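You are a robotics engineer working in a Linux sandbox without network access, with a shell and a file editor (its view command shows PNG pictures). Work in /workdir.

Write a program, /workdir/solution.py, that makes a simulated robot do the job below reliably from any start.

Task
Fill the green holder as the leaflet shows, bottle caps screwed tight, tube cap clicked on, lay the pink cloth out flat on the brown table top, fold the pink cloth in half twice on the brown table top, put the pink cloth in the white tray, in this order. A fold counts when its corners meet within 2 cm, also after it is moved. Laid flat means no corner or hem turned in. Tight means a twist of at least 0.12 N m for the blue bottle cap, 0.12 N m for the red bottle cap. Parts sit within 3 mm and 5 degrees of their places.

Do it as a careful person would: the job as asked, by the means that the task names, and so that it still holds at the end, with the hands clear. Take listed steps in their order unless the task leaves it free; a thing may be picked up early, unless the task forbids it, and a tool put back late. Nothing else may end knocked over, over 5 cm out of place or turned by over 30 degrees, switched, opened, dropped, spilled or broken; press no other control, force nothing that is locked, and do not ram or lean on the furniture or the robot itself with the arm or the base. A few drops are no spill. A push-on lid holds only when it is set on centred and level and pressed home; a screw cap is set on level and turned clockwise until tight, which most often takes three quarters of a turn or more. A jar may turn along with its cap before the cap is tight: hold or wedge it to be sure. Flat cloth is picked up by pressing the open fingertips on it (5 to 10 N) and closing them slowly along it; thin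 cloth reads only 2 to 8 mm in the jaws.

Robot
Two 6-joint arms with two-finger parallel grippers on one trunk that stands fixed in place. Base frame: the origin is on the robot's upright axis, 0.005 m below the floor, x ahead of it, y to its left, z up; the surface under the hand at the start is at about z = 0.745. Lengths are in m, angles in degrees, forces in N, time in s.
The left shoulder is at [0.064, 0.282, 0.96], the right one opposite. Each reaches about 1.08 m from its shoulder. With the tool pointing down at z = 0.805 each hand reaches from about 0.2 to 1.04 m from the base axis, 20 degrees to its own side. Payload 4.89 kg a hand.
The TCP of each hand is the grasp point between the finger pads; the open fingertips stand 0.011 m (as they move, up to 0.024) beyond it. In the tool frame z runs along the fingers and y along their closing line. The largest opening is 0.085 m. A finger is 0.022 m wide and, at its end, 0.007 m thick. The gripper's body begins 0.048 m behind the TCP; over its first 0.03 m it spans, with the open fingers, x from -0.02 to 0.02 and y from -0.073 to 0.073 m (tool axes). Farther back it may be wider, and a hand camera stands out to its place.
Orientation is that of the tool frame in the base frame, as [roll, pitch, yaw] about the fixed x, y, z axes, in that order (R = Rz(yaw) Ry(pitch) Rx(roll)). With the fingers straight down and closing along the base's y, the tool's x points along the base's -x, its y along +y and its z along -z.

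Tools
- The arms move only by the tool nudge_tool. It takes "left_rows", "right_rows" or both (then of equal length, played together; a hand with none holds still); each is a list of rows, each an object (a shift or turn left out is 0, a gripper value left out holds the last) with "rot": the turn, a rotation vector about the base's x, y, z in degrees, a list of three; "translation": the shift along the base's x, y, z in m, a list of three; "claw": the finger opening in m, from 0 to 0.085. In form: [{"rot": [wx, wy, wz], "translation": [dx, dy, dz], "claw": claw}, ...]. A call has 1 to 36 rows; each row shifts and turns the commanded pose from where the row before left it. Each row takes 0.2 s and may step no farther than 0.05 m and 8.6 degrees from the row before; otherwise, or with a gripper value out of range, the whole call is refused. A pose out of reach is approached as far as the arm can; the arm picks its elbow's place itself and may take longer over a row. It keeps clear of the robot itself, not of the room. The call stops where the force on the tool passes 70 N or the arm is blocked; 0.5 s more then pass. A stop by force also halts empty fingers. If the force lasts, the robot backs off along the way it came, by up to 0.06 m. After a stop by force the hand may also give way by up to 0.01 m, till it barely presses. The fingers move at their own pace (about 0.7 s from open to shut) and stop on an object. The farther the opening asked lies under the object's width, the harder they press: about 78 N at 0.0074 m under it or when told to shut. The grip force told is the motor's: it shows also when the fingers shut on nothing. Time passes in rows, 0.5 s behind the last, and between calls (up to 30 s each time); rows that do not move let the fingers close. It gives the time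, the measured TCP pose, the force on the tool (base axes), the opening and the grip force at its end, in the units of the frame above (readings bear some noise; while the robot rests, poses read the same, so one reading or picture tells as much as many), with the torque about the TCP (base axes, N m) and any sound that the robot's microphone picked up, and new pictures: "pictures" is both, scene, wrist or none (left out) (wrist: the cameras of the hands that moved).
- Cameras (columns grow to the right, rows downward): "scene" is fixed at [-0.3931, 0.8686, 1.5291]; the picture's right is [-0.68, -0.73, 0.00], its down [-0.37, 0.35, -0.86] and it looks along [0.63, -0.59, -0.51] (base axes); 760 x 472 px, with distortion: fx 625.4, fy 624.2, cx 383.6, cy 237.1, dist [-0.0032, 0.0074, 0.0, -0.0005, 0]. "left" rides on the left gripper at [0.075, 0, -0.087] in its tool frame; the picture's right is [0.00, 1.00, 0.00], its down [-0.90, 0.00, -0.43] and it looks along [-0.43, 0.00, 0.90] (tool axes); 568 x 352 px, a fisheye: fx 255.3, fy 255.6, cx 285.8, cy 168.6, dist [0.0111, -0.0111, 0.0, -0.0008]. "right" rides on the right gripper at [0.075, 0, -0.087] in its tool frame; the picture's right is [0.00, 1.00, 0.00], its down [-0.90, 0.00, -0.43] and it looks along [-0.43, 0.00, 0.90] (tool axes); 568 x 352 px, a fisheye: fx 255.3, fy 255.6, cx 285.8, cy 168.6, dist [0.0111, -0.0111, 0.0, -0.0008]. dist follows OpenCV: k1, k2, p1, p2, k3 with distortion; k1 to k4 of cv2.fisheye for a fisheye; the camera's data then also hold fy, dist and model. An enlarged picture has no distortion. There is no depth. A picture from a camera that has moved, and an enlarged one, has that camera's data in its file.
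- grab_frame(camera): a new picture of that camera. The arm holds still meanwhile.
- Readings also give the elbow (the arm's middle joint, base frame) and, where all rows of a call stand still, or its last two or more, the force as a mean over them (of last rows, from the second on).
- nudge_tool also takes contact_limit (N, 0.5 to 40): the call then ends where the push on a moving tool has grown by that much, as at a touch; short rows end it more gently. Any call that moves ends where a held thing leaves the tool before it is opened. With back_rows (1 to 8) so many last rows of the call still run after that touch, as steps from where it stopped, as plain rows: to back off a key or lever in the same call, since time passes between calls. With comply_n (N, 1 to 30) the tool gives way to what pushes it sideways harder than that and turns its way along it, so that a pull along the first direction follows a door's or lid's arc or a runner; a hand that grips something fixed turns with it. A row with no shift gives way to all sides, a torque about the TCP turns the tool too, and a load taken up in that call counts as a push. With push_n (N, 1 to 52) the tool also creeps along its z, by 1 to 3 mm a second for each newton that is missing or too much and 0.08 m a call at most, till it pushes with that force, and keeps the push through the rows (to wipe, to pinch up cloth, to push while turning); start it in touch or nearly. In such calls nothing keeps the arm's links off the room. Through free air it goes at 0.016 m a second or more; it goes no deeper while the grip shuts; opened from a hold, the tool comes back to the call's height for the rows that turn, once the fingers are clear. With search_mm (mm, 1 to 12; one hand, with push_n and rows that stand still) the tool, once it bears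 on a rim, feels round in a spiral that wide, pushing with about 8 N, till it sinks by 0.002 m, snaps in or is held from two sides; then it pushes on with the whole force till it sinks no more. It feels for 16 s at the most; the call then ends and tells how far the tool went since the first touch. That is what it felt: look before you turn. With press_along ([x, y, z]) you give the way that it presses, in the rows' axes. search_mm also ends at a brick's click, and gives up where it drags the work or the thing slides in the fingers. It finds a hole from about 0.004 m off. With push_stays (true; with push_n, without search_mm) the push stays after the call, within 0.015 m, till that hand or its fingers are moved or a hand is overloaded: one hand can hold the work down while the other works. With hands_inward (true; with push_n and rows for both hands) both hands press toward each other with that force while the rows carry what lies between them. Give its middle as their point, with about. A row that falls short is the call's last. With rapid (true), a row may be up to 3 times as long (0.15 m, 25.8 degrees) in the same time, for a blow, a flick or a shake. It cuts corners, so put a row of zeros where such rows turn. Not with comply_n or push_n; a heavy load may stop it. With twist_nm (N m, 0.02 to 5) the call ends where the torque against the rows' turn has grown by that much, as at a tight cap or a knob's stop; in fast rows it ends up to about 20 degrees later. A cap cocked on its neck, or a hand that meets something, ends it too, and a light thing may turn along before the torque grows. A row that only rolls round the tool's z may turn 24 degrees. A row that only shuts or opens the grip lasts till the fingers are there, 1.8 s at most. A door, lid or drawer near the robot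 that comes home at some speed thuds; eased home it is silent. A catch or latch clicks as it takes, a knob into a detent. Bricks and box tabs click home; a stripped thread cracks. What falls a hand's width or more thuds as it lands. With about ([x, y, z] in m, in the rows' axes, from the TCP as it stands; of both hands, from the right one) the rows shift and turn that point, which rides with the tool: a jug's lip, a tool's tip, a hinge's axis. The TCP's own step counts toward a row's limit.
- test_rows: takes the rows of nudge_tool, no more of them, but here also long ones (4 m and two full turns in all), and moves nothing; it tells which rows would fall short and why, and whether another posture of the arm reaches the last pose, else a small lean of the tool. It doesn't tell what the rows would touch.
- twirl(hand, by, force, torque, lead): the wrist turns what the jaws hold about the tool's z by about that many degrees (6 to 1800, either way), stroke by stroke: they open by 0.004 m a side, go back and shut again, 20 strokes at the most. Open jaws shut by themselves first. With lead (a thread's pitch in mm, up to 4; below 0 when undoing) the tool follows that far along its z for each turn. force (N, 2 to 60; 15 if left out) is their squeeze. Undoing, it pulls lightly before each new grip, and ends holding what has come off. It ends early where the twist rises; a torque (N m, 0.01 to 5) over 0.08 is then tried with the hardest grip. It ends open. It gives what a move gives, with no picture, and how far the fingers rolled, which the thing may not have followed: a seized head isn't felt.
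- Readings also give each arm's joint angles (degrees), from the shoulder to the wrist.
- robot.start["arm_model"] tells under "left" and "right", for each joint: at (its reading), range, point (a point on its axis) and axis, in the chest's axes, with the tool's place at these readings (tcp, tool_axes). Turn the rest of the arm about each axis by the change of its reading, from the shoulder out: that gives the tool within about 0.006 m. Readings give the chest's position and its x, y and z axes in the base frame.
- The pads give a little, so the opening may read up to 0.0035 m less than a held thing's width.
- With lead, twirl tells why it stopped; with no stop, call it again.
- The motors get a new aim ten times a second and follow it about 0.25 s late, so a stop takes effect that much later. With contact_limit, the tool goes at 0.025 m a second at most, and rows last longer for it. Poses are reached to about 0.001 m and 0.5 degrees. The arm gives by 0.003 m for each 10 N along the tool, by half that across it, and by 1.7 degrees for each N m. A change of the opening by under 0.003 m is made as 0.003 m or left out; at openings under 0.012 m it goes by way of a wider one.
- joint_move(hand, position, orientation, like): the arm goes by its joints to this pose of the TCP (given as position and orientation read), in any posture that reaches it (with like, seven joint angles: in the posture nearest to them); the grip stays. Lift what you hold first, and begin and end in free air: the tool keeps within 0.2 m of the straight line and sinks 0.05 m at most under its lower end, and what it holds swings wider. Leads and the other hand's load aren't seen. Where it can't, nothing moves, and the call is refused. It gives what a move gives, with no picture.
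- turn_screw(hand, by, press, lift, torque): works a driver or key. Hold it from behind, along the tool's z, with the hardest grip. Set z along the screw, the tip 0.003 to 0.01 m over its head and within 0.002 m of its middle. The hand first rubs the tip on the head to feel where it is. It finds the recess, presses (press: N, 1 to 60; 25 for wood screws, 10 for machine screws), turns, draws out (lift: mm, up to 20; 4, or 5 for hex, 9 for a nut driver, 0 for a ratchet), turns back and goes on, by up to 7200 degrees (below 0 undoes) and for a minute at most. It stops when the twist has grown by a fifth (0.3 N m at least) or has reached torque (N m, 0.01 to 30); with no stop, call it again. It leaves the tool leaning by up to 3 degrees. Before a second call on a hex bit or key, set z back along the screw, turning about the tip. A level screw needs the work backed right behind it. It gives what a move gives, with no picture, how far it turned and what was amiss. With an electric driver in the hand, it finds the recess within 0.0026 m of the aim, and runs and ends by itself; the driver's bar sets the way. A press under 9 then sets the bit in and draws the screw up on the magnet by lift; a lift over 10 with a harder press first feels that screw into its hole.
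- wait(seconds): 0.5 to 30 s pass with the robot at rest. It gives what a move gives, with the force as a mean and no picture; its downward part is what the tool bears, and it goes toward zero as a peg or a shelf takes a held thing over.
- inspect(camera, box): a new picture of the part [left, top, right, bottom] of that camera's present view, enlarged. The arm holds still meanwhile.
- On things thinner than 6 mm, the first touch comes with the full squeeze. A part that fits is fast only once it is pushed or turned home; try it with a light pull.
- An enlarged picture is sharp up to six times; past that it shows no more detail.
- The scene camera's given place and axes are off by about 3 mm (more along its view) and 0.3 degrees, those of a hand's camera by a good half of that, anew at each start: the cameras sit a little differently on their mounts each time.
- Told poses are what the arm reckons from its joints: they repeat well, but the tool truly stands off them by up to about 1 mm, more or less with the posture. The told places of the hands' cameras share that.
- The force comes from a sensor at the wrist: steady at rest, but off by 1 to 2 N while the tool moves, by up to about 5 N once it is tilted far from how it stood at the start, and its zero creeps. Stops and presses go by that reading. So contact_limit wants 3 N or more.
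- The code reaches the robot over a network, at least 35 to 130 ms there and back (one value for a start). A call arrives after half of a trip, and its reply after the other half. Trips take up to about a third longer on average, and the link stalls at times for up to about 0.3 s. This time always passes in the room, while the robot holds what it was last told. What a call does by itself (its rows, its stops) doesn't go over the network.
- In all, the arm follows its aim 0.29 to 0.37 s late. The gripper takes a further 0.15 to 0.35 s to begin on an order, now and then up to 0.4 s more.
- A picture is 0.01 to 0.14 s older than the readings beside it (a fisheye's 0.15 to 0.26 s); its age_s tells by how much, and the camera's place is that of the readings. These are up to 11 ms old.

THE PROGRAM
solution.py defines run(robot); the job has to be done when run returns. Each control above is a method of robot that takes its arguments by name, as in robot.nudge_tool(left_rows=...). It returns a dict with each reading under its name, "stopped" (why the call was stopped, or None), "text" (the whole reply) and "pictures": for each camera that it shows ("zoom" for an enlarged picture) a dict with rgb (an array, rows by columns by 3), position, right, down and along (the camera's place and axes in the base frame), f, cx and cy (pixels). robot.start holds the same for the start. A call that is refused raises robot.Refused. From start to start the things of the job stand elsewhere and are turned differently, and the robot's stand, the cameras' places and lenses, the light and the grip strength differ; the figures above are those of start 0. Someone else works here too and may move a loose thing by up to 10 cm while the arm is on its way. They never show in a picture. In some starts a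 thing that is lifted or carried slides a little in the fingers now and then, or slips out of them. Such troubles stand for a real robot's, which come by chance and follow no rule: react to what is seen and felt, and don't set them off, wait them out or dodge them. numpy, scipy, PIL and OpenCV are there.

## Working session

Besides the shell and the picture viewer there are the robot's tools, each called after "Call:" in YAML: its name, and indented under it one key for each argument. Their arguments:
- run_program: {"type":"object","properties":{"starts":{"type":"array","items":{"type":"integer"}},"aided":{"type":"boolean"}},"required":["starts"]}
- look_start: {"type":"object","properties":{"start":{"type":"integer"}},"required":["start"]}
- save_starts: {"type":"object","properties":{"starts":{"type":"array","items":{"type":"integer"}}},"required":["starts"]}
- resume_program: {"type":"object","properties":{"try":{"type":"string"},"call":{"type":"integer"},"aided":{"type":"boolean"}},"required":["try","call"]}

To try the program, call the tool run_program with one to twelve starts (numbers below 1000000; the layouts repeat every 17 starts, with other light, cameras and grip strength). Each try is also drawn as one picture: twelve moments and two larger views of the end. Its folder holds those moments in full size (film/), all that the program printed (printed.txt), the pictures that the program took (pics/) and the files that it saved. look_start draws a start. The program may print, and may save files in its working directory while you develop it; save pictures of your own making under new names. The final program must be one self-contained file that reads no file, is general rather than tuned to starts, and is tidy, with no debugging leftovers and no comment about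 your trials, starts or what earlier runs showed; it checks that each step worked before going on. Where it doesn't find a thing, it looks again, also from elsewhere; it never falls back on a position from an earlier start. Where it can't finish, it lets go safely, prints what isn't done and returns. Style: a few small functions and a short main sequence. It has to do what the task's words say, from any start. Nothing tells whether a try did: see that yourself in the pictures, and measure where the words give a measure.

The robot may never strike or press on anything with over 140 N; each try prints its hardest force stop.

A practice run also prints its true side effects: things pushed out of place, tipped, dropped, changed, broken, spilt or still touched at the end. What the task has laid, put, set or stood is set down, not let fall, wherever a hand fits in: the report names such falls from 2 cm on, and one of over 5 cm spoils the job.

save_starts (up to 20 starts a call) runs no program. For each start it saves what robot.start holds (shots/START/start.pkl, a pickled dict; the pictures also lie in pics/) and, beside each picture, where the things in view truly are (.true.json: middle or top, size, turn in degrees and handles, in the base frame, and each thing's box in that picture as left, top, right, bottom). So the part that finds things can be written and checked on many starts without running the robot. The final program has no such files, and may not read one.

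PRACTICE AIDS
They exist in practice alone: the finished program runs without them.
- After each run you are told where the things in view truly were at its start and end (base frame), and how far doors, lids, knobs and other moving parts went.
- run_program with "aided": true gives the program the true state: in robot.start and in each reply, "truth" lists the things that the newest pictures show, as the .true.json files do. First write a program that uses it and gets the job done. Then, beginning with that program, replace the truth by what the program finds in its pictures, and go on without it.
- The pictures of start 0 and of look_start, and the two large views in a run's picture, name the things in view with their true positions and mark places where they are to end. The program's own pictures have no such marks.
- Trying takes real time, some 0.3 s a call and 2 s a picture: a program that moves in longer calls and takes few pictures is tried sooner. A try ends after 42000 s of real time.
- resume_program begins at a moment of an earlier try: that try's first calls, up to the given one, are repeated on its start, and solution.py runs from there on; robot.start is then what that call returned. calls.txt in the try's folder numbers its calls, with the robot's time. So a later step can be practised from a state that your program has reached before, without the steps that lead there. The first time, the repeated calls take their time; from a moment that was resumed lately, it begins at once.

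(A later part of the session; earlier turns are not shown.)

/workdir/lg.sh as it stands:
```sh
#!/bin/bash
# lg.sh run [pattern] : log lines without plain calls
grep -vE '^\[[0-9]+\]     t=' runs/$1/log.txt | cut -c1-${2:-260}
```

```bash
cd /workdir && cat src/10_motion.py src/20_vision.py
```

```text
"""Fill the wiping-kit holder, then spread the pink cloth, fold it twice and lay it in the tray."""
import contextlib
import functools
import itertools
from dataclasses import dataclass

import cv2
import numpy as np
from scipy import ndimage
from scipy.optimize import least_squares, minimize
from scipy.spatial import ConvexHull, KDTree
from scipy.spatial.transform import Rotation

HANDS = ("left", "right")
X, Y, Z = np.eye(3)
DOWN = np.diag([-1.0, 1.0, -1.0])
OPEN = 0.085


class Trouble(Exception):
    """A step did not work out."""


# ---------------------------------------------------------------- geometry

def unit(v):
    v = np.asarray(v, float)
    return v / np.maximum(np.linalg.norm(v, axis=-1, keepdims=True), 1e-12)


def norm(v):
    return np.linalg.norm(v, axis=-1)


def turn(axis, degrees):
    return Rotation.from_rotvec(unit(axis) * np.radians(degrees)).as_matrix()


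def rotvec(matrix):
    return Rotation.from_matrix(matrix).as_rotvec(degrees=True)


def heading(v):
    return np.degrees(np.arctan2(v[1], v[0]))


def level(degrees):
    return np.array([np.cos(np.radians(degrees)), np.sin(np.radians(degrees)), 0.0])


def wrap(degrees, period=360):
    return (degrees + period / 2) % period - period / 2


def at_height(point, z):
    return np.array([point[0], point[1], z])


class Pose:
    """A rigid frame: position p and rotation matrix R."""

    def __init__(self, p=(0, 0, 0), R=None):
        self.p = np.array(p, float)
        self.R = np.eye(3) if R is None else np.array(R, float)

    def __matmul__(self, other):
        return Pose(self(other.p), self.R @ other.R)

    def __call__(self, points):
        return np.asarray(points, float) @ self.R.T + self.p

    def inv(self):
        return Pose(-self.p @ self.R, self.R.T)

    def shifted(self, by):
        return Pose(self.p + by, self.R)

    def varied(self, step):
        """Shifted by step[:3] and turned about its origin by the rotation vector step[3:]."""
        return Pose(self.p + step[:3], Rotation.from_rotvec(step[3:]).as_matrix() @ self.R)

    def toward(self, other, share):
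        spin = Rotation.from_matrix(other.R @ self.R.T).as_rotvec()
        return self.varied(np.r_[other.p - self.p, spin] * share)


def hand_down(point, camera_side, lean=0.0):
    """Fingers down at a point, the camera toward a heading; lean tips the wrist away from the camera."""
    return Pose(point, turn(Z, camera_side + 180) @ turn(Y, lean) @ DOWN)


# ---------------------------------------------------------------- arms

class Arm:
    """Closed-form reach and wrist roll of one arm, with the elbow up."""

    def __init__(self, model, chest):
        points, axes = np.array(model["point"]) + chest, np.array(model["axis"])
        gap = lambda a, b, axis: norm(np.cross(b - a, unit(axis)))
        self.base = at_height(points[0], points[1][2])
        self.longest = gap(points[1], points[3], axes[1]) + gap(points[3], points[4], axes[1])
        self.offset = (points[5] - self.base) @ unit(axes[1])
        self.wrist = gap(points[5], points[6], axes[6])
        self.flange = gap(points[5], model["tcp"] + chest, axes[5])
        self.table = None

    def wrist_links(self, p, along):
        """The axis of the middle wrist joint, and the three wrist joints' places up to the forearm's end."""
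        centre = p - self.flange * along
        out = centre - self.base
        across = level(heading(out) + 90 - np.degrees(np.arcsin(np.clip(self.offset / norm(out[:2]), -1, 1))))
        axis = np.cross(along, across)
        return axis, centre - np.cumsum([0 * Z, self.wrist * unit(axis), self.offset * across], axis=0)

    def wrist_points(self, pose):
        """Points all round the wrist's housings."""
        joints = self.wrist_links(pose.p, pose.R[:, 2])[1]
        line = np.linspace(joints[:-1], joints[1:], 5).reshape(-1, 1, 3)
        return (line + 0.062 * unit(list(itertools.product((-1, 0, 1), repeat=3)))).reshape(-1, 3)

    def roll(self, pose):
        back = -self.wrist_links(pose.p, pose.R[:, 2])[0]
        return np.degrees(np.arctan2(np.cross(back, pose.R[:, 0]) @ pose.R[:, 2], back @ pose.R[:, 0]))

    def reaches(self, pose):
        """Whether the pose is in reach, with the wrist short of the wall at the table's right end."""
        axis, joints = self.wrist_links(pose.p, pose.R[:, 2])
        if self.table and self.table.inv()(joints)[:, 1].min() < -0.515:
            return False
        return 0.2 < norm(joints[2] - self.base) < self.longest - 0.006 and norm(axis) > 0.35 and abs(self.roll(pose)) < 171

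    def within_reach(self, pose):
        """The pose, drawn toward the arm's base if it lies too far out."""
        for _ in range(3):
            excess = norm(self.wrist_links(pose.p, pose.R[:, 2])[1][2] - self.base) - self.longest + 0.004
            if excess > 0:
                pose = pose.shifted(unit(at_height(self.base - pose.p, 0)) * excess)
        return pose

    def between(self, start, end, share):
        """A pose on the way from start to end that keeps the wrist roll inside its range."""
        p = start.p + (end.p - start.p) * share
        along = unit(start.R[:, 2] * (1 - share) + end.R[:, 2] * share)
        roll = self.roll(start) * (1 - share) + self.roll(end) * share
        x = turn(along, roll) @ -unit(self.wrist_links(p, along)[0])
        return Pose(p, np.c_[x, np.cross(along, x), along])


def resample(paths, step, degrees):
    """Spread rows evenly over dense paths (one per hand), so that no row is longer than asked."""
    lengths = [[max(norm(b.p - a.p) / step, norm(rotvec(b.R @ a.R.T)) / degrees)
                for a, b in zip(path, path[1:])] for path in paths.values()]
    run = np.r_[0, np.cumsum(np.max(lengths, axis=0) + 1e-9)]
    marks = np.interp(np.linspace(0, run[-1], int(np.ceil(run[-1])) + 1), run, np.arange(len(run)))
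    index = np.minimum(marks.astype(int), len(run) - 2)
    return {hand: [path[i].toward(path[i + 1], mark - i) for i, mark in zip(index, marks)]
            for hand, path in paths.items()}


def rows_along(path):
    return [{"translation": (b.p - a.p).tolist(), "rot": rotvec(b.R @ a.R.T).tolist()} for a, b in zip(path, path[1:])]


class Rig:
    """The robot with its latest readings, and moves given as poses."""

    def __init__(self, robot):
        self.robot = robot
        self.reading = dict(robot.start)
        chest = np.array(robot.start["chest position"])
        self.arm = {hand: Arm(robot.start["arm_model"][hand], chest) for hand in HANDS}
        self.mount, self.browns, self.heard, self.strength = {hand: Pose() for hand in HANDS}, {}, "", 0.0

    def call(self, control, **arguments):
        reply = getattr(self.robot, control)(**arguments)
        self.reading.update(reply)
        self.heard += str(reply.get("heard", ""))
        self.strength = max(self.strength, *(self.reading[hand + "_grip_force"] for hand in HANDS))
        return reply

    def pose(self, hand):
        angles = self.reading[hand + "_orientation"]
        return Pose(self.reading[hand + "_position"], Rotation.from_euler("xyz", angles, degrees=True).as_matrix())

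    def width(self, hand):
        return self.reading[hand + "_gripper_width"]

    def rows(self, rows, **options):
        """Play rows for one or both hands; tells why they were stopped, or None."""
        for first in range(0, max(map(len, rows.values())), 36):
            part = {hand + "_rows": each[first:first + 36] for hand, each in rows.items()}
            reply = self.call("nudge_tool", **part, **options)
            if reply["stopped"] or "out of reach" in reply["text"]:
                return reply["stopped"] or "out of reach"
        return None

    def follow(self, paths, step=0.045, degrees=8.0, claw=None, rest=0, **options):
        """Run the hands together through dense lists of poses, from where they stand."""
        paths = resample({hand: [self.pose(hand)] + list(path) for hand, path in paths.items()}, step, degrees)
        rows = {hand: rows_along([start, *map(self.arm[hand].within_reach, way)]) + [{}] * rest
                for hand, (start, *way) in paths.items()}
        if claw is not None:
            for each in rows.values():
                each[0]["claw"] = float(min(claw, OPEN))
        return self.rows(rows, **options)

    def route(self, hand, *stops):
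        legs = zip((self.pose(hand),) + stops, stops)
        return [self.arm[hand].between(a, b, share) for a, b in legs for share in np.linspace(0, 1, 13)[1:]]

    def move(self, hand, *stops, **options):
        return self.follow({hand: self.route(hand, *stops)}, **options)

    def move_both(self, stops, **options):
        return self.follow({hand: self.route(hand, *each) for hand, each in stops.items()}, **options)

    def shift(self, hand, by, **options):
        return self.follow({hand: [self.pose(hand).shifted(by)]}, **options)

    def can_move(self, stops):
        """Whether the arms would get through the poses, with arms and hands clear of each other."""
        routes = {hand: self.route(hand, *each) for hand, each in stops.items()}
        pairs = zip(*(routes.get(hand, itertools.repeat(self.pose(hand))) for hand in HANDS))
        if min(hand_gap(left.inv() @ right) for left, right in pairs) < 0.006:
            return False
        skip = 4 if max(map(len, stops.values())) <= 12 else 6
        rows = {hand + "_rows": rows_along(([self.pose(hand)] + route)[::skip]) for hand, route in routes.items()}
        try:
            return "fall short" not in self.robot.test_rows(**rows)["text"]
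        except self.robot.Refused:
            return False

    def grip(self, hands, width, **options):
        return self.rows({hand: [{"claw": float(np.clip(width, 0, OPEN))}] for hand in hands}, **options)


# ---------------------------------------------------------------- pictures

# Hues as (log red/green, log blue/green), counted from the hue of the brown table top; shade deepens them.
HUES = {"brown": [(0, 0), (-0.04, 0.06)], "white": [(-0.22, 0.24), (-0.17, 0.13), (-0.28, 0.08)],
        "pink": [(0.03, 0.32), (0.1, 0.23)], "yellow": [(-0.06, -0.55), (0, -1.1)], "orange": [(0.48, -0.62), (0.5, -1.0)],
        "red": [(0.5, 0.2), (0.85, -0.15), (0.92, -0.55)], "purple": [(0.08, 0.7), (0.33, 1.05)],
        "blue": [(-0.52, 0.65), (-0.7, 0.85)], "teal": [(-0.83, 0.28)], "green": [(-0.55, -0.05), (-0.95, -0.3)]}
COLOURS = list(HUES) + ["black"]
CAMERA = Pose([0.075, 0, -0.087], np.c_[Y, unit([-0.9026, 0, -0.4305]), unit([-0.4305, 0, 0.9026])])
FREE_VIEW = 17.0


class View:
    """An enlarged (distortion-free) picture of a hand camera, with the colour of each pixel."""

    def __init__(self, rig, hand, picture):
        self.mount, self.hand = rig.mount, hand
        self.tool, self.opening = rig.pose(hand), rig.width(hand)
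        axes = np.c_[picture["right"], picture["down"], picture["along"]]
        self.told = Pose(picture["position"], Rotation.from_matrix(axes).as_matrix())
        self.f, self.middle = picture["f"], np.array([picture["cx"], picture["cy"]])
        self.rgb = np.asarray(picture["rgb"], np.float32)
        self.shape = self.rgb.shape[:2]
        self.hidden = shadow(self, self.tool, fingers(self.opening))
        self.classify(rig.browns)

    @property
    def camera(self):
        return self.told @ self.mount[self.hand]

    def classify(self, browns):
        logs = np.log(cv2.GaussianBlur(self.rgb, (0, 0), 1.0) + 4)
        tones = np.dstack([logs[..., [0, 2]] - logs[..., [1]], logs.mean(axis=2)])
        some = tones[::4, ::4][self.hidden[::4, ::4] == 0]
        brown = browns.get(self.hand, np.array([0.2, -0.28, 4.5]))
        for reach in (0.1, 0.08) if self.hand in browns else (0.2, 0.14, 0.1, 0.08):
            near = (norm(some[:, :2] - brown[:2]) < reach) & (some[:, 2] > 3.7)
            if near.mean() > 0.06:
                brown = np.median(some[near], axis=0)
        if near.mean() > 0.35:
            browns[self.hand] = brown
        self.hue, self.light = np.float32(tones - brown)[..., :2], tones[..., 2] - brown[2]
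        gaps = [np.min([norm(self.hue - np.float32(hue)) for hue in hues], axis=0) for hues in HUES.values()]
        self.colours = np.argmin(gaps, axis=0)
        dark = self.light < np.where(self.mask("white"), -0.55, -1.0)
        self.colours[dark & self.mask("brown", "white", "pink")] = COLOURS.index("black")

    def mask(self, *names):
        return np.isin(self.colours, [COLOURS.index(name) for name in names])

    def pixels(self, points):
        local = self.camera.inv()(points)
        return local[..., :2] / np.maximum(local[..., 2:], 1e-3) * self.f + self.middle

    def on_plane(self, pixels, z):
        camera = self.camera
        rays = np.c_[(np.reshape(pixels, (-1, 2)) - self.middle) / self.f, np.ones(np.size(pixels) // 2)] @ camera.R.T
        return camera.p + rays * (z - camera.p[2]) / np.minimum(rays[:, 2:], -0.02)

    def holds(self, pixels, margin=2):
        return np.all((pixels >= margin) & (pixels < np.array(self.shape[::-1]) - 1 - margin), axis=-1)


def picture(rig, hand, points):
    """An enlarged picture that takes in the given points, as far as the camera sees them."""
    lens = rig.robot.start["pictures"][hand]
    local = (rig.pose(hand) @ CAMERA).inv()(points)
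    angle = np.minimum(np.arctan2(norm(local[:, :2]), local[:, 2]), 1.0)
    spots = unit(local[:, :2]) * angle[:, None] * lens["f"] + [lens["cx"], lens["cy"]]
    size = np.array(lens["rgb"].shape[1::-1])
    low = np.clip(spots.min(axis=0), 0, size - 60)
    high = np.clip(spots.max(axis=0), low + 60, size)
    reply = rig.call("inspect", camera=hand, box=[int(v) for v in (*low, *high)])
    return View(rig, hand, reply["pictures"]["zoom"])


def ring(centre, radius):
    return np.array([centre + radius * level(angle) for angle in range(0, 360, 30)])


def viewpoint(arm, target, height, side=180.0):
    """A reachable hand pose whose camera sees the target, clear of the fingers, from about overhead."""
    for back in np.arange(0, 0.6, 0.02):
        eye = target + height * Z + back * unit(at_height(arm.base - target, 0))
        along = unit(target - eye)
        right = unit(np.cross(along, level(side)))
        pose = Pose(eye, turn(right, -FREE_VIEW) @ np.c_[right, np.cross(along, right), along]) @ CAMERA.inv()
        if arm.reaches(pose):
            return pose
    raise Trouble("a place to look at is out of reach")


def outlines(mask, least):
    """Outer contours of the mask's patches of at least so many pixels, the largest first."""
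    found = cv2.findContours(mask.astype(np.uint8), cv2.RETR_EXTERNAL, cv2.CHAIN_APPROX_NONE)[0]
    found = sorted(found, key=cv2.contourArea, reverse=True)
    return [each[:, 0].astype(float) for each in found if cv2.contourArea(each) >= least]
```

```bash
cd /workdir && cat src/40_scene.py; cat b.sh mk.sh exp/j2.py exp/rel.py exp/known.py exp/res.py exp/i3.py exp/cap.py
```

```text
# ---------------------------------------------------------------- the things and the holder

def turned(*profile):
    """Sections of a round body from (z, radius) pairs."""
    return [(z, r, r, r) for z, r in profile]


def rounded(a, b, height, r):
    """Sections of a box with rounded edges."""
    steps = ((0, 1), (0.3 * r, 0.3), (r, 0), (height - r, 0), (height - 0.3 * r, 0.3), (height, 1))
    return [(z, a - r * inset, b - r * inset, r * (1 - inset) + 0.1) for z, inset in steps]


def distance_to(sections, points):
    """About how far points (in the body's frame) are outside a body."""
    z, *sizes = np.array(sections, float).T / 1000
    a, b, r = (np.interp(points[:, 2], z, size) for size in sizes)
    corner = abs(points[:, :2]) - np.c_[a - r, b - r]
    out = np.c_[norm(np.maximum(corner, 0)) + np.minimum(corner.max(axis=1), 0) - r,
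                np.maximum(z[0] - points[:, 2], points[:, 2] - z[-1])]
    return norm(np.maximum(out, 0)) + np.minimum(out.max(axis=1), 0)


class Thing:
    """A loose part: convex bodies round its z axis, from its foot up, and where it was seen last.

    It is held at the height hold, squeezed by give (mm). A dark end is not fitted; it only tells how the thing lies.
    """

    def __init__(self, name, colours, bodies, hold, dark_end=None, give=4):
        self.name, self.colours, self.hold, self.give = name, colours, hold / 1000, give / 1000
        self.bodies, self.dark_end = bodies + [dark_end] * bool(dark_end), dark_end
        self.solids = [solid(body) for body in bodies]
        self.coloured, self.corners = np.concatenate(self.solids), np.concatenate([solid(body) for body in self.bodies])
        self.points = np.concatenate([spread(solid(body)) for body in self.bodies])
        self.half = np.array(bodies[0])[:, 1:3].max(axis=0) / 1000
        self.round, self.height = np.ptp(self.half) < 0.002, self.corners[:, 2].max()
        self.pose, self.trust, self.home = None, 0.0, False

    @property
    def upright(self):
        return self.pose.R[2, 2] > 0.97

    @property
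    def middle(self):
        return self.pose(Z * self.height / 2)

    def mask(self, view):
        mask = cv2.morphologyEx(np.uint8(view.mask(*self.colours)), cv2.MORPH_CLOSE, np.ones((3, 3), np.uint8))
        return cv2.fillPoly(mask, [np.int32(patch) for patch in outlines(mask, 100)], 1)

    def fit(self, view, pose, freedom, hidden=0):
        return fit(view, self.mask(view), lambda at: silhouette(view, at, self.solids), pose, freedom, view.hidden | hidden)

    def resting(self, R):
        """Its pose, turned so, on a level surface with its middle over the origin."""
        return Pose(at_height(-R[:, 2] * self.height / 2, -np.min(self.corners @ R[2])), R)

    def rests(self):
        """The ways it can lie on a level surface: for each face, its poses all the way round."""
        for R in [np.eye(3), turn(X, 90)] + [turn(Y, 90)] * (not self.round):
            yaws = [0] if self.round and R[2, 2] > 0.5 else range(0, 360, 12)
            yield [self.resting(turn(Z, yaw) @ R) for yaw in yaws]

    def laid_over(self, view, hull, pose):
        """A pose shifted to lie under a patch of a picture, and how well the two overlap."""
        for _ in range(2):
            middles = view.on_plane([middle_of(hull), middle_of(self.drawn(view, pose))], pose(self.coloured)[:, 2].mean())
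            pose = pose.shifted(middles[0] - middles[1])
        return pose, self.overlap(view, hull, pose)

    def drawn(self, view, pose):
        return cv2.convexHull(np.float32(view.pixels(pose(self.coloured))))

    def overlap(self, view, hull, pose):
        drawn = self.drawn(view, pose)
        both = cv2.intersectConvexConvex(hull, drawn)[0]
        return both / (cv2.contourArea(hull) + cv2.contourArea(drawn) - both) * self.end_seen(view, pose)

    def askew(self, views, hulls):
        """The pose, turned any way, that best explains a patch in each of several views; and how well."""
        rays = [unit(view.on_plane(middle_of(hull), 0)[0] - view.camera.p) for view, hull in zip(views, hulls)]
        across = [np.eye(3) - np.outer(ray, ray) for ray in rays]
        middle = np.linalg.solve(sum(across), sum(each @ view.camera.p for each, view in zip(across, views)))
        placed = lambda u: Pose(middle).varied(u * np.repeat([0.02, 1], 3)) @ Pose(-Z * self.coloured[:, 2].max() / 2)
        misfit = lambda u: 1 - np.mean([self.overlap(view, hull, placed(u)) for view, hull in zip(views, hulls)])
        starts = sorted(np.c_[np.zeros((300, 3)), Rotation.random(300, 0).as_rotvec()], key=misfit)[:4]
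        best = min((minimize(misfit, u, method="Nelder-Mead", options={"initial_simplex": u + 0.2 * np.eye(7, 6), "maxfev": 300})
                    for u in starts), key=lambda result: result.fun)
        return placed(best.x), 1 - best.fun

    def shows(self, view, pose, mask):
        """How much of its place in a picture lies in a mask."""
        place = cv2.erode(shadow(view, pose, self.solids), np.ones((3, 3), np.uint8)) > 0
        return mask[place].sum() / max(place.sum(), 1)

    def sighting(self, view, guess):
        """The fitted pose on the table, and how far outline and colours bear it out."""
        pose, share = self.fit(view, guess, ANY_PLACE)
        tint = self.shows(view, pose, self.mask(view)) ** 0.5 * min(1, self.shows(view, pose, view.mask(self.colours[0])) / 0.3)
        whole = view.holds(view.pixels(pose(self.coloured))).mean()
        return pose, share * tint * whole * self.end_seen(view, pose) * (1 if self.dark_end or pose.R[2, 2] > 0.9 else 0.9)

    def hollow(self, view):
        """Whether the middle of a cap's upper end is darker than its rim."""
        rim, middle = (sample(view.light, view.pixels(ring(self.pose(Z * self.height), r))[None]).mean() for r in (0.0098, 0.004))
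        return rim - middle > 0.12

    def end_seen(self, view, pose):
        """A factor from 0.75 to 1 for how well a dark end shows where this pose puts it."""
        if not self.dark_end:
            return 1.0
        spots = view.pixels(pose(np.outer(np.linspace(0.72, 0.92, 6) * self.height, Z)))
        return 0.75 + 0.25 * np.mean((sample(view.light, spots[None]) < -0.4) & view.holds(spots))


def make_things():
    neck = [turned((61.5, 7.5), (70.5, 7.5), (74.5, 3.6)), turned((74, 3.7), (81, 1.9))]
    screw_cap = [turned((0, 11.3), (19.3, 11.3), (22.7, 9.6))]
    return {thing.name: thing for thing in (
        Thing("cleaner bottle", ("white", "blue", "teal"), [rounded(19, 12, 62, 4)] + neck, 47),
        Thing("anti-static bottle", ("white", "red", "orange"), [rounded(15, 11, 62, 4)] + neck, 47),
        Thing("block", ("teal",), [rounded(14, 20, 52.4, 3)], 39, give=9),
        Thing("blower", ("orange",), [turned((0, 11), (7, 16.6), (20, 18.3), (34, 19), (46, 17.6), (53, 12.6), (61, 4.5))],
              38, turned((61, 4.2), (92, 1.8)), give=8),
        Thing("tube", ("purple",), [turned((0, 11), (61, 11)), turned((61, 8.4), (66, 7.8), (72, 3.4))], 48),
        Thing("brush", ("yellow",), [[(0, 6.2, 5.4, 4), (2, 8, 7, 5.5), (75, 8, 7, 5.5)]], 64, turned((75, 6.5), (115, 7.5))),
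        Thing("blue cap", ("blue",), screw_cap, 14),
        Thing("red cap", ("red",), screw_cap, 14),
        Thing("tube cap", ("white",), [turned((0, 11.4), (15.8, 11.4))], 13))}


# The holder's frame lies in the middle of its top, with the labelled front toward -x.
HOLDER = [(-26, 31, 126, 0), (0, 31, 126, 0)]
POCKETS = {"cleaner bottle": (98, 12.7, 19.7, 0), "anti-static bottle": (52, 11.7, 15.7, 0),
           "brush": (18, 8.7, 8.7, 8.7), "tube": (-12, 11.7, 11.7, 11.7),
           "blower": (-54, 19.7, 19.7, 19.7), "block": (-101, 20.7, 14.7, 0)}
POCKET_DEPTH = 0.022
TABLE_FROM_HOLDER = Pose([0.059, -0.315, -0.026])
LEAFLET_FROM = 0.02
TRAY, TRAY_RIM, TRAY_Y = 0.22, 0.02, -0.33
ANY_PLACE = (0.01, 0.01, 0, 0, 0, 10)


def holder_rims():
    loops = [solid(HOLDER[1:])[::-1]] + [solid([(0, *size)], Y * y / 1000) for y, *size in POCKETS.values()]
    return np.concatenate([around(loop, loop, 0.002) for loop in loops])


def fit_holder(view, pose, freedom, hidden=0, reach=0.005):
    green = view.mask("green")
    top = green & (view.light > np.percentile(view.light[green], 75) - 0.4) if green.any() else green
    rims = holder_rims()
    rims = rims[view.holds(view.pixels(pose(rims[:, 0])))]
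    return fit(view, top, lambda _: rims, pose, freedom, view.hidden | hidden, reach)


def find_holder(view, height):
    """The holder's pose, from the green patch that its rims fit best; None if there is none."""
    found = []
    for patch in outlines(view.mask("green"), 800)[:3]:
        middle, sides, angle = cv2.minAreaRect(np.float32(view.on_plane(patch, height)[:, :2]))
        for yaw in np.array([0, 180]) + angle + 90 * (sides[0] > sides[1]):
            guess = Pose(at_height(middle, height), turn(Z, yaw))
            found.append(fit_holder(view, guess, (0.01, 0.01, 0.015, 0, 0, 3), reach=0.012))
    pose, share = max(found, key=lambda each: each[1], default=(None, 0))
    return pose if share > 0.55 else None


class Scene:
    """What is known of the table: its frame, the holder, the things and the cloth."""

    def __init__(self, holder):
        self.holder, self.table = holder, holder @ TABLE_FROM_HOLDER
        self.z, self.tray = self.table.p[2], self.table @ Pose([-0.15, TRAY_Y, 0])
        self.things, self.cloth = make_things(), np.empty((0, 3))

    def known(self, but=None):
        return [thing for thing in self.things.values() if thing.pose and thing is not but]

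    def covered(self, view, things):
        return shadow(view, Pose(), [thing.pose(solid(body)) for thing in things for body in thing.bodies])

    def top(self, view, beyond=0.0):
        """The pixels that show the table in front of the leaflet, and so much of the bench beyond its left end."""
        return shadow(view, self.table, [np.array([(x, y, 0) for x in (-0.338, LEAFLET_FROM) for y in (-0.21, 0.588 + beyond)])])

    def bare(self, view):
        """The same without the holder and what it holds."""
        taken = shadow(view, self.holder, [solid(HOLDER)]) | self.covered(view, [t for t in self.known() if t.home])
        return self.top(view) & ~taken

    def patches(self, view, mask, thinnest=3):
        """The hulls of those patches of a mask that are large enough for a thing."""
        mask = cv2.morphologyEx(mask, cv2.MORPH_OPEN, np.ones((thinnest, thinnest), np.uint8))
        return [cv2.convexHull(np.float32(patch)) for patch in outlines(mask, (0.012 * view.f / (view.camera.p[2] - self.z)) ** 2)]

    def strays(self, view, thing):
        """Patches of a thing's colours that no other thing accounts for, as far as it may have rolled."""
        alike = self.covered(view, [other for other in self.known(but=thing) if set(other.colours) & set(thing.colours)])
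        free = self.top(view, 0.2 * thing.round) & ~cv2.dilate(alike | view.hidden, np.ones((7, 7), np.uint8))
        return self.patches(view, thing.mask(view) & free, 7)

    def guesses(self, view, thing):
        """Resting poses that might explain a patch of the thing's colours."""
        for hull in self.patches(view, thing.mask(view) & self.bare(view)):
            spot = view.on_plane(middle_of(hull), self.z)[0]
            for rests in thing.rests():
                laid = sorted((thing.laid_over(view, hull, rest.shifted(spot)) for rest in rests), key=lambda g: -g[1])
                yield from (pose for pose, overlap in laid[:3] if overlap > 0.5)

    def update(self, view):
        """Give each loose thing the place that a view, or else an earlier one, bears out best."""
        loose, sightings = [thing for thing in self.things.values() if not thing.home], []
        for thing in loose:
            guesses, thing.trust = list(self.guesses(view, thing)), thing.trust * 0.8
            if thing.pose and view.holds(view.pixels(thing.pose(thing.corners)), 8).all():
                guesses, thing.trust = guesses + [thing.pose], 0.0
                if thing.shows(view, thing.pose, view.mask("brown")) > 0.5:
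                    thing.pose = None
            sightings += [(*thing.sighting(view, guess), thing) for guess in guesses]
        for pose, trust, thing in sorted(sightings, key=lambda sighting: -sighting[1]):
            middle = pose(Z * thing.height / 2)
            rivals = [thing] + [other for other in loose if other.pose and norm((other.middle - middle)[:2]) < 0.019]
            if trust > max(0.6, *(rival.trust for rival in rivals)):
                for rival in rivals:
                    rival.pose, rival.trust = None, 0.0
                thing.pose, thing.trust = pose, trust
        self.note_cloth(view)

    def note_cloth(self, view):
        pink = cv2.erode(np.uint8(view.mask("pink")) & self.bare(view), np.ones((7, 7), np.uint8))
        points = view.on_plane(np.argwhere(pink[::5, ::5])[:, ::-1] * 5, self.z + 0.01)
        self.cloth = np.r_[self.cloth[~view.holds(view.pixels(self.cloth))], points]

    def clearance(self, points, but=None):
        """How near points come to the leaflet, the tray's rim, the holder and the things; the cloth may be brushed."""
        low = points[points[:, 2] < self.z + 0.15]
        x, y, z = self.table.inv()(points).T
        gaps = [np.maximum.reduce([LEAFLET_FROM + 0.4 * z - x, -0.12 - y, z - 0.28]).min()]
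        x, y, z = abs(self.tray.inv()(points)).T
        gaps.append(np.maximum(abs(np.maximum(x, y) - TRAY / 2) - 0.004, z - TRAY_RIM).min())
        for pose, bodies in [(self.holder, [HOLDER])] + [(each.pose, each.bodies) for each in self.known(but)]:
            near = pose.inv()(low[norm(low - pose.p) < 0.16])
            gaps += [distance_to(body, near).min() for body in bodies if len(near)]
        lowest = low[low[:, 2] < self.z + 0.025]
        if len(lowest) and len(self.cloth):
            gaps.append(0.002 + KDTree(self.cloth[:, :2]).query(lowest[:, :2])[0].min() / 2)
        return min(gaps)


def middle_of(polygon):
    moments = cv2.moments(polygon)
    return np.array([moments["m10"], moments["m01"]]) / max(moments["m00"], 1e-9)
#!/bin/bash
cd /workdir; cat src/*.py exp/dbg.py "$@" exp/zz.py > solution.py; python3 -m py_compile solution.py; python3 chk.py; date
#!/bin/bash
# mk.sh RUN driver... : resume build with that run's table frame
cd /workdir; R=$1; shift
python3 - $R <<'PY'
import re,sys,pickle,glob
L=open(f'runs/{sys.argv[1]}/log.txt').read(); m=re.search(r'TABLE (\[.*?\]) (\S+)',L)
d=pickle.load(open(sorted(glob.glob(f'runs/{sys.argv[1]}/view*.pkl'))[-1],'rb'))
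M={h:(p.tolist(),R.tolist()) for h,(p,R) in d['mount'].items()}; B={h:b.tolist() for h,b in d['browns'].items()}
open('exp/now.py','w').write(f'''
def resumed_scene(robot):
    rig=resumed(robot); scene=given_scene({m[1]},{m[2]}); log('TABLE',{m[1]},{m[2]}); log('KIT DONE')
    rig.mount.update({{h:Pose(*m) for h,m in {M}.items()}}); rig.browns.update({{h:np.array(b) for h,b in {B}.items()}}); rig.arm['right'].table=scene.table
    return rig,scene
''')
PY
./b.sh exp/k0.py exp/c0.py exp/h1.py exp/rel.py exp/res.py exp/known.py exp/now.py "$@"
def run(robot):
    rig,scene=resumed_scene(robot); rig.strength=90; o=see_cloth(rig,scene,at=FOLDED); rel(rig,'fold2')
    put_away(rig,scene,0.002)
_z0=[]
def rel(rig,tag,fresh=False):
    if fresh: rig.call('grab_frame',camera='left')
    t=truth(rig,'pink cloth')
    if not t or 'own_corners' not in t: return
    c=_S[0].table.inv()(t['own_corners'])
    if tag=='fold2': _z0[:]=[np.argsort(c[:,2])]
    if tag=='fold1':
        o=np.argsort(c[:,0]); p=[c[o[:2]],c[o[2:]]]; p=[q[np.argsort(q[:,2])] for q in p]
        log('REL',tag,[((q[1]-q[0])*1000).round().astype(int).tolist() for q in p],'near',p[0].mean(0)[:2]); return
    d=((c-c.mean(0))*1000)[_z0[0]]; log('REL',tag,d.round().astype(int).tolist(),'max',round(1000*norm(c[:,None]-c).max()),c.mean(0)[:2]); return c
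_neat2=neat
_R=[None]
def neat(scene,o,longest,least):
    rel(_R[0],stage(scene,o,least)); return _neat2(scene,o,longest,least)
_ri=Rig.__init__
def _rinit(self,robot): _ri(self,robot); _R[0]=self
Rig.__init__=_rinit
_rr=Rig.rows
def _rows(self,rows,**k):
    r=_rr(self,rows,**k)
    if k.get('push_n')==9:
        log('LEAN',round(np.degrees(np.arccos(-self.pose('left').R[2,2]))))
        if _z0 and 'truth' in self.reading: rel(self,'slid',True)
    return r
Rig.rows=_rows
_ne=near_end
def near_end(scene,o):
    f=_ne(scene,o); l=scene.table.inv()@f; log('NEAREND',(l([[0,HALF/2,0],[0,-HALF/2,0]])[:,:2]*1000).round().tolist()); cloth_truth(_R[0],scene.table); return f
_after('shove',lambda rig,s: rel(rig,'shoved'))
_sb=setback
def setback(*a):
    r=_sb(*a); log('SETBACK',round(r*1000,1)); return r
KNOWN={'9': ([0.80515, -0.13137, 0.73986], -5.24, [6e-05, 0.00073, -0.00464]), '16': ([0.91478, -0.01808, 0.74866], 2.35, [-0.00133, -0.00025, 0.0006]), '7': ([0.82303, -0.08517, 0.73566], 0.8, [0.0021, 0.00158, -0.00277]), '11': ([0.77418, -0.08988, 0.72986], -2.29, [0.00084, 0.00116, 0.00109]), '13': ([0.81284, -0.1005, 0.74886], -0.16, [-0.0021, 0.00057, -0.00078]), '0': ([0.76276, -0.07362, 0.74516], 4.91, [-0.0004, 0.00057, -0.00113]), '10': ([0.77226, -0.08081, 0.73586], -2.86, [-0.00102, 0.00239, -0.00303]), '6': ([0.80557, -0.05801, 0.74136], -6.07, [3e-05, -0.002, -0.00157]), '15': ([0.80267, -0.01862, 0.74246], -3.57, [0.00022, 0.00138, -0.00116]), '14': ([0.85762, 0.02251, 0.74506], 5.82, [0.00074, 0.00029, 0.0007])}
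def resumed_scene(robot):
    rig=resumed(robot); T=true_table(rig)
    k=min(KNOWN,key=lambda k:norm(T.p-KNOWN[k][0])); p,yaw,m=KNOWN[k]; log('RESUMED',k); log('TABLE',p,yaw); log('KIT DONE')
    scene=given_scene(p,yaw); rig.mount['left']=Pose(m); rig.arm['right'].table=scene.table
    return rig,scene
def closecam(rig,p,tag='',r=36):
    if not _cam: _cam.update(rig.call('grab_frame',camera='scene')['pictures']['scene'])
    c=_cam; d=p-c['position']; u=c['f']*np.array([d@c['right'],d@c['down']])/(d@c['along'])+[c['cx'],c['cy']]
    u=np.clip(u,r+1,[758-r,470-r])
    z=rig.call('inspect',camera='scene',box=[int(v) for v in (*(u-[r,r*.75]),*(u+[r,r*.75]))])['pictures']['zoom']; cv2.imwrite(f'c{len(_views):03d}.jpg',z['rgb'][...,::-1]); _views.append(0)
    return corners(rig,tag)
_cam={}
def corners(rig,tag=''):
    for cam in ('left','right','scene'):
        if truth(rig,'pink cloth') and 'own_corners' in truth(rig,'pink cloth') and rig.reading.get('pictures'): break
        rig.call('grab_frame',camera=cam)
    return _S[0].table.inv()(cloth_truth(rig,_S[0].table,tag)['own_corners'])

def resumed(robot):
    st=robot.start
    if 'arm_model' not in st or 'left' not in st.get('pictures',{}):
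        st.update(robot.wait(seconds=0.5))
        st['arm_model']={'left': {'at': [2.68, 12.69, 0.0, 93.26, 105.97, 90.01, 2.64], 'range': [[-170.0, 170.0], [-95.0, 112.0], [0.0, 0.0], [2.0, 164.0], [-66.0, 273.0], [-170.0, 170.0], [-175.0, 175.0]], 'point': [[0.06, 0.42, 0.0], [0.0536, 0.2821, 0.0], [0.0536, 0.2821, 0.0], [0.153, 0.4086, 0.4146], [0.5295, 0.3911, 0.3069], [0.5235, 0.2642, 0.3069], [0.6235, 0.2595, 0.2069]], 'axis': [[0.0, 0.0, -1.0], [0.0467, 0.9989, 0.0], [0.0, 0.0, 0.0], [0.0467, 0.9989, 0.0], [-0.0467, -0.9989, 0.0], [0.9989, -0.0467, 0.0004], [-0.0004, -0.0002, 1.0]], 'slides': [False, False, False, False, False, False, False], 'tcp': [0.6235, 0.2596, 0.0649], 'tool_axes': [[-1.0, 0.0005, -0.0004], [0.0005, 1.0, 0.0002], [0.0004, 0.0002, -1.0]]}, 'right': {'at': [11.77, 4.04, 0.0, 101.62, 105.59, 90.02, 11.87], 'range': [[-170.0, 170.0], [-95.0, 112.0], [0.0, 0.0], [2.0, 164.0], [-66.0, 273.0], [-170.0, 170.0], [-175.0, 175.0]], 'point': [[0.06, -0.42, 0.0], [0.0318, -0.2849, 0.0], [0.0318, -0.2849, 0.0], [0.0879, -0.407, 0.4239], [0.4574, -0.33, 0.3182], [0.4315, -0.2057, 0.3182], [0.5293, -0.1853, 0.2181]], 'axis': [[0.0, 0.0, 1.0], [-0.204, 0.979, 0.0], [0.0, 0.0, 0.0], [-0.204, 0.979, 0.0], [0.204, -0.979, 0.0], [-0.979, -0.204, 0.0011], [-0.001, -0.0005, -1.0]], 'slides': [False, False, False, False, False, False, False], 'tcp': [0.5291, -0.1854, 0.076], 'tool_axes': [[-1.0, 0.0018, 0.001], [0.0018, 1.0, -0.0005], [-0.001, -0.0005, -1.0]]}}
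        lens=dict(f=255.3,cx=285.8,cy=168.6,rgb=np.zeros((352,568,3),np.uint8))
        st['pictures']={'left':lens,'right':lens}
    return Rig(robot)
def run(robot):
    rig,scene=resumed_scene(robot); CAP[0]=rig.reading['time']+330
    fold_away(rig,scene)
CAP=[1500]
_cc=Rig.call
class TimeUp(Exception): pass
def _capped(self,control,**kw):
    if self.reading['time']>CAP[0]: raise TimeUp()
    return _cc(self,control,**kw)
Rig.call=_capped
```

```bash
cd /workdir && ls runs/091_start149 | head -50; ./lg.sh 091_start149 220 | grep -v NOGO | head -70; cat stk.py
```

```text
c000.jpg
c003.jpg
c004.jpg
c005.jpg
c006.jpg
c007.jpg
c008.jpg
calls.txt
film
film.png
log.txt
pics
printed.txt
solution.py
view000.pkl
view001.pkl
view002.pkl
view003.pkl
view004.pkl
view005.pkl
view006.pkl
view007.pkl
view008.pkl
view009.pkl
[0] TABLE [0.81298, -0.10126, 0.74816] -0.2
[0] KIT DONE
[2] OUTLINE v 0 area 0.258 edges [] [([-0.181, 0.099], 86, 3.2, [143, 151]), ([-0.33, -0.056], 91, 1.8, [145, 142]), ([-0.179, -0.058], 91, 3.7, [151, 148]), ([-0.335, 0.088], 120, 1.0, [141, 21]), ([-0.325, 0.098], 122,
[2] CLOTH  [[-0.323, 0.096, 0.013], [-0.328, 0.095, 0.002], [-0.334, 0.089, 0.005], [-0.32, 0.097, 0.007]] 0.26 0.77
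[2] REL fold2 [[-2, 1, -5], [-8, -5, -2], [6, 3, 0], [3, 2, 6]] max 16 [-0.3266  0.0944]
[4] >> slide_tray
[11] TRAY [-0.1757 -0.2819  0.    ] [-0.1766 -0.2815  0.    ] [-0.175  -0.2804  0.0108]
[11] >> shove
[13] OUTLINE v 3 area 0.258 edges [] [([-0.18, 0.099], 85, 3.3, [144, 150]), ([-0.33, -0.056], 92, 1.7, [145, 142]), ([-0.179, -0.059], 89, 4.0, [150, 149]), ([-0.335, 0.087], 119, 1.0, [140, 21]), ([-0.325, 0.097], 120,
[13] CLOTH  [[-0.323, 0.096, 0.013], [-0.328, 0.095, 0.002], [-0.334, 0.089, 0.005], [-0.32, 0.097, 0.007]] 0.26 0.77
[13] NEAREND [[-335.0, 87.0], [-328.0, -63.0]]
[13] CLOTH  [[-0.323, 0.096, 0.013], [-0.328, 0.095, 0.002], [-0.334, 0.089, 0.005], [-0.32, 0.097, 0.007]] 0.26 0.77
[22] OUTLINE v 4 area 0.244 edges [] [([-0.197, 0.091], 87, 2.5, [136, 152]), ([-0.214, -0.064], 86, 3.6, [151, 137]), ([-0.353, -0.047], 91, 2.1, [135, 142]), ([-0.333, 0.106], 121, 0.7, [21, 134]), ([-0.345, 0.095], 12
[22] CLOTH  [[-0.333, 0.105, 0.013], [-0.336, 0.104, 0.002], [-0.343, 0.098, 0.004], [-0.33, 0.105, 0.006]] 0.25 0.769
[22] NEAREND [[-343.0, 96.0], [-352.0, -53.0]]
[22] CLOTH  [[-0.333, 0.105, 0.013], [-0.336, 0.104, 0.002], [-0.343, 0.098, 0.004], [-0.33, 0.105, 0.006]] 0.25 0.769
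[31] OUTLINE v 5 area 0.231 edges [] [([-0.353, -0.046], 93, 1.8, [129, 142]), ([-0.214, 0.096], 96, 1.5, [122, 153]), ([-0.221, -0.061], 94, 2.9, [154, 131]), ([-0.337, 0.106], 110, 1.6, [21, 121])]
[31] CLOTH  [[-0.334, 0.105, 0.012], [-0.336, 0.104, 0.002], [-0.344, 0.098, 0.004], [-0.33, 0.105, 0.006]] 0.24 0.774
[31] NEAREND [[-336.0, 105.0], [-351.0, -45.0]]
[31] CLOTH  [[-0.334, 0.105, 0.012], [-0.336, 0.104, 0.002], [-0.344, 0.098, 0.004], [-0.33, 0.105, 0.006]] 0.24 0.774
[38] REL shoved [[2, 1, -5], [-8, -4, -2], [4, 2, 0], [1, 2, 6]] max 14 [-0.3406  0.1023]
[40] OUTLINE v 6 area 0.223 edges [] [([-0.352, -0.047], 92, 1.7, [122, 142]), ([-0.223, -0.057], 92, 3.9, [154, 127]), ([-0.225, 0.099], 102, 1.8, [116, 152]), ([-0.343, 0.106], 103, 1.7, [21, 116])]
[40] CLOTH  [[-0.339, 0.104, 0.013], [-0.338, 0.103, 0.002], [-0.348, 0.098, 0.005], [-0.336, 0.104, 0.007]] 0.23 0.778
[40] NEAREND [[-342.0, 104.0], [-351.0, -46.0]]
[40] CLOTH  [[-0.339, 0.104, 0.013], [-0.338, 0.103, 0.002], [-0.348, 0.098, 0.005], [-0.336, 0.104, 0.007]] 0.23 0.778
[40] >> ease_over
[44] LEAN 46
[45] REL slid [[11, 1, -2], [-6, -5, -2], [4, 1, -1], [-10, 3, 5]] max 22 [-0.3498  0.102 ]
[49] SCOOPW 0.0027,0.0036
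[54] OUTLINE v 7 area 0.239 edges [] [([-0.366, 0.103], 93, 2.0, [144, 132]), ([-0.231, 0.099], 96, 2.2, [132, 151]), ([-0.225, -0.055], 95, 2.9, [151, 142]), ([-0.367, -0.042], 105, 0.4, [140, 144])]
[54] CLOTH  [[-0.362, 0.104, 0.012], [-0.339, 0.103, 0.002], [-0.357, 0.099, 0.003], [-0.35, 0.103, 0.004]] 0.24 0.77
[54] NEAREND [[-364.0, 102.0], [-367.0, -48.0]]
[54] CLOTH  [[-0.362, 0.104, 0.012], [-0.339, 0.103, 0.002], [-0.357, 0.099, 0.003], [-0.35, 0.103, 0.004]] 0.24 0.77
[54] >> ease_over
[58] LEAN 46
[59] REL slid [[15, 1, -3], [-2, -3, -5], [0, 0, 1], [-14, 1, 6]] max 30 [-0.3588  0.1018]
[63] SCOOPW 0.0027,0.0036
[68] OUTLINE v 8 area 0.245 edges [] [([-0.376, 0.101], 88, 3.1, [141, 136]), ([-0.228, -0.055], 93, 1.7, [151, 140]), ([-0.236, 0.098], 100, 1.9, [136, 151]), ([-0.37, -0.043], 115, 2.3, [141, 140])]
[68] CLOTH  [[-0.371, 0.103, 0.004], [-0.343, 0.103, 0.002], [-0.361, 0.098, -0.004], [-0.361, 0.102, 0.001]] 0.25 0.769
[68] NEAREND [[-373.0, 100.0], [-368.0, -50.0]]
[68] CLOTH  [[-0.371, 0.103, 0.004], [-0.343, 0.103, 0.002], [-0.361, 0.098, -0.004], [-0.361, 0.102, 0.001]] 0.25 0.769
[68] >> ease_over
[72] LEAN 46
[73] REL slid [[15, 1, 5], [-2, -4, -5], [-3, 1, -1], [-11, 3, 1]] max 26 [-0.3588  0.1023]
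[77] SCOOPW 0.0027,0.0044
[84] >> slide_tray
[91] TRAY [-0.1497 -0.3287  0.    ] [-0.151  -0.3292  0.    ] [-0.1488 -0.3283  0.0108]
[91] CRASH Traceback (most recent call last):
  File "solution.py", line 2041, in run
    try: _run(robot)
         ~~~~^^^^^^^
  File "solution.py", line 2038, in run
    put_away(rig,scene,0.002)
    ~~~~~~~~^^^^^^^^^^^^^^^^^
  File "solution.py", line 1754, in put_away
    ways = take_at_edge(rig, scene, STACK_OVER, doubled + 1.5 * LAYER, LIFTING, along(rig, scene.tray @ Pose(Y * 0.008), INTO_TRAY))
  File "solution.py", line 1658, in take_at_edge
    raise Trouble("not all layers of the cloth were caught")
<run_path>.Trouble: not all layers of the cloth were caught

from dev import *
import re
# stk.py GLOB tags size: top-down rectified crops of the folded stack with true corners
ims=[]; S=int(sys.argv[3]) if len(sys.argv)>3 else 320
for d in sorted(glob.glob('runs/'+sys.argv[1])):
    L=open(d+'/log.txt').read(); m=re.search(r'TABLE (\[.*?\]) (\S+)',L); T=Pose(eval(m[1]),turn(Z,float(m[2])))
    for l in L.split('\n'):
        m=re.search(r'OUTLINE v (\d+)',l); k=int(m[1]) if m else locals().get('k')
        m=re.search(r'CLOTH .*?(\[\[.*\]\])',l); C=T(eval(m[1])) if m else locals().get('C')
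        m=re.search(r'REL (\w+) .* max (\d+)',l)
        if m and m[1] in sys.argv[2].split(','):
            v=load(f'{d}/view{k:03d}.pkl',mount=True); im=bgr(v)
            for c in C: cv2.circle(im,tuple(map(int,v.pixels(c))),2,(255,0,0),-1)
            c0=C.mean(0)-T.R@(-.075,.075,0); u=v.pixels(c0); r=int(norm(v.pixels(c0+X*.105)-u))
            c=cv2.resize(cv2.getRectSubPix(im,(2*r,2*r),tuple(map(float,u))),(S,S),interpolation=cv2.INTER_CUBIC)
            cv2.putText(c,f"{d.split('start')[1]} {m[1]} {m[2]}",(2,14),0,.5,(255,255,0),1); ims.append(c)
montage(ims,min(len(ims),1600//S),'m.png')
```

```bash
cd /workdir && cat show.py && python3 show.py 091_start149 3 4 5 6 7 8
```

```text
from dev import *
run=sys.argv[1]; ids=list(map(int,sys.argv[2].split(','))); cols=int(sys.argv[3]) if len(sys.argv)>3 else 4; w=int(sys.argv[4]) if len(sys.argv)>4 else 400
ims=[]
for k in ids:
    im=cv2.resize(bgr(load(f'runs/{run}/view{k:03d}.pkl')),(w,w),interpolation=cv2.INTER_AREA); cv2.putText(im,str(k),(5,20),0,.6,(0,255,255),2); ims.append(im)
montage(ims,cols,'m.png')
```

View /workdir/m.png

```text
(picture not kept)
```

```bash
cd /workdir && python3 show.py 091_start149 3,4,5,6,7,8 3 500
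```

```text
(no output)
```

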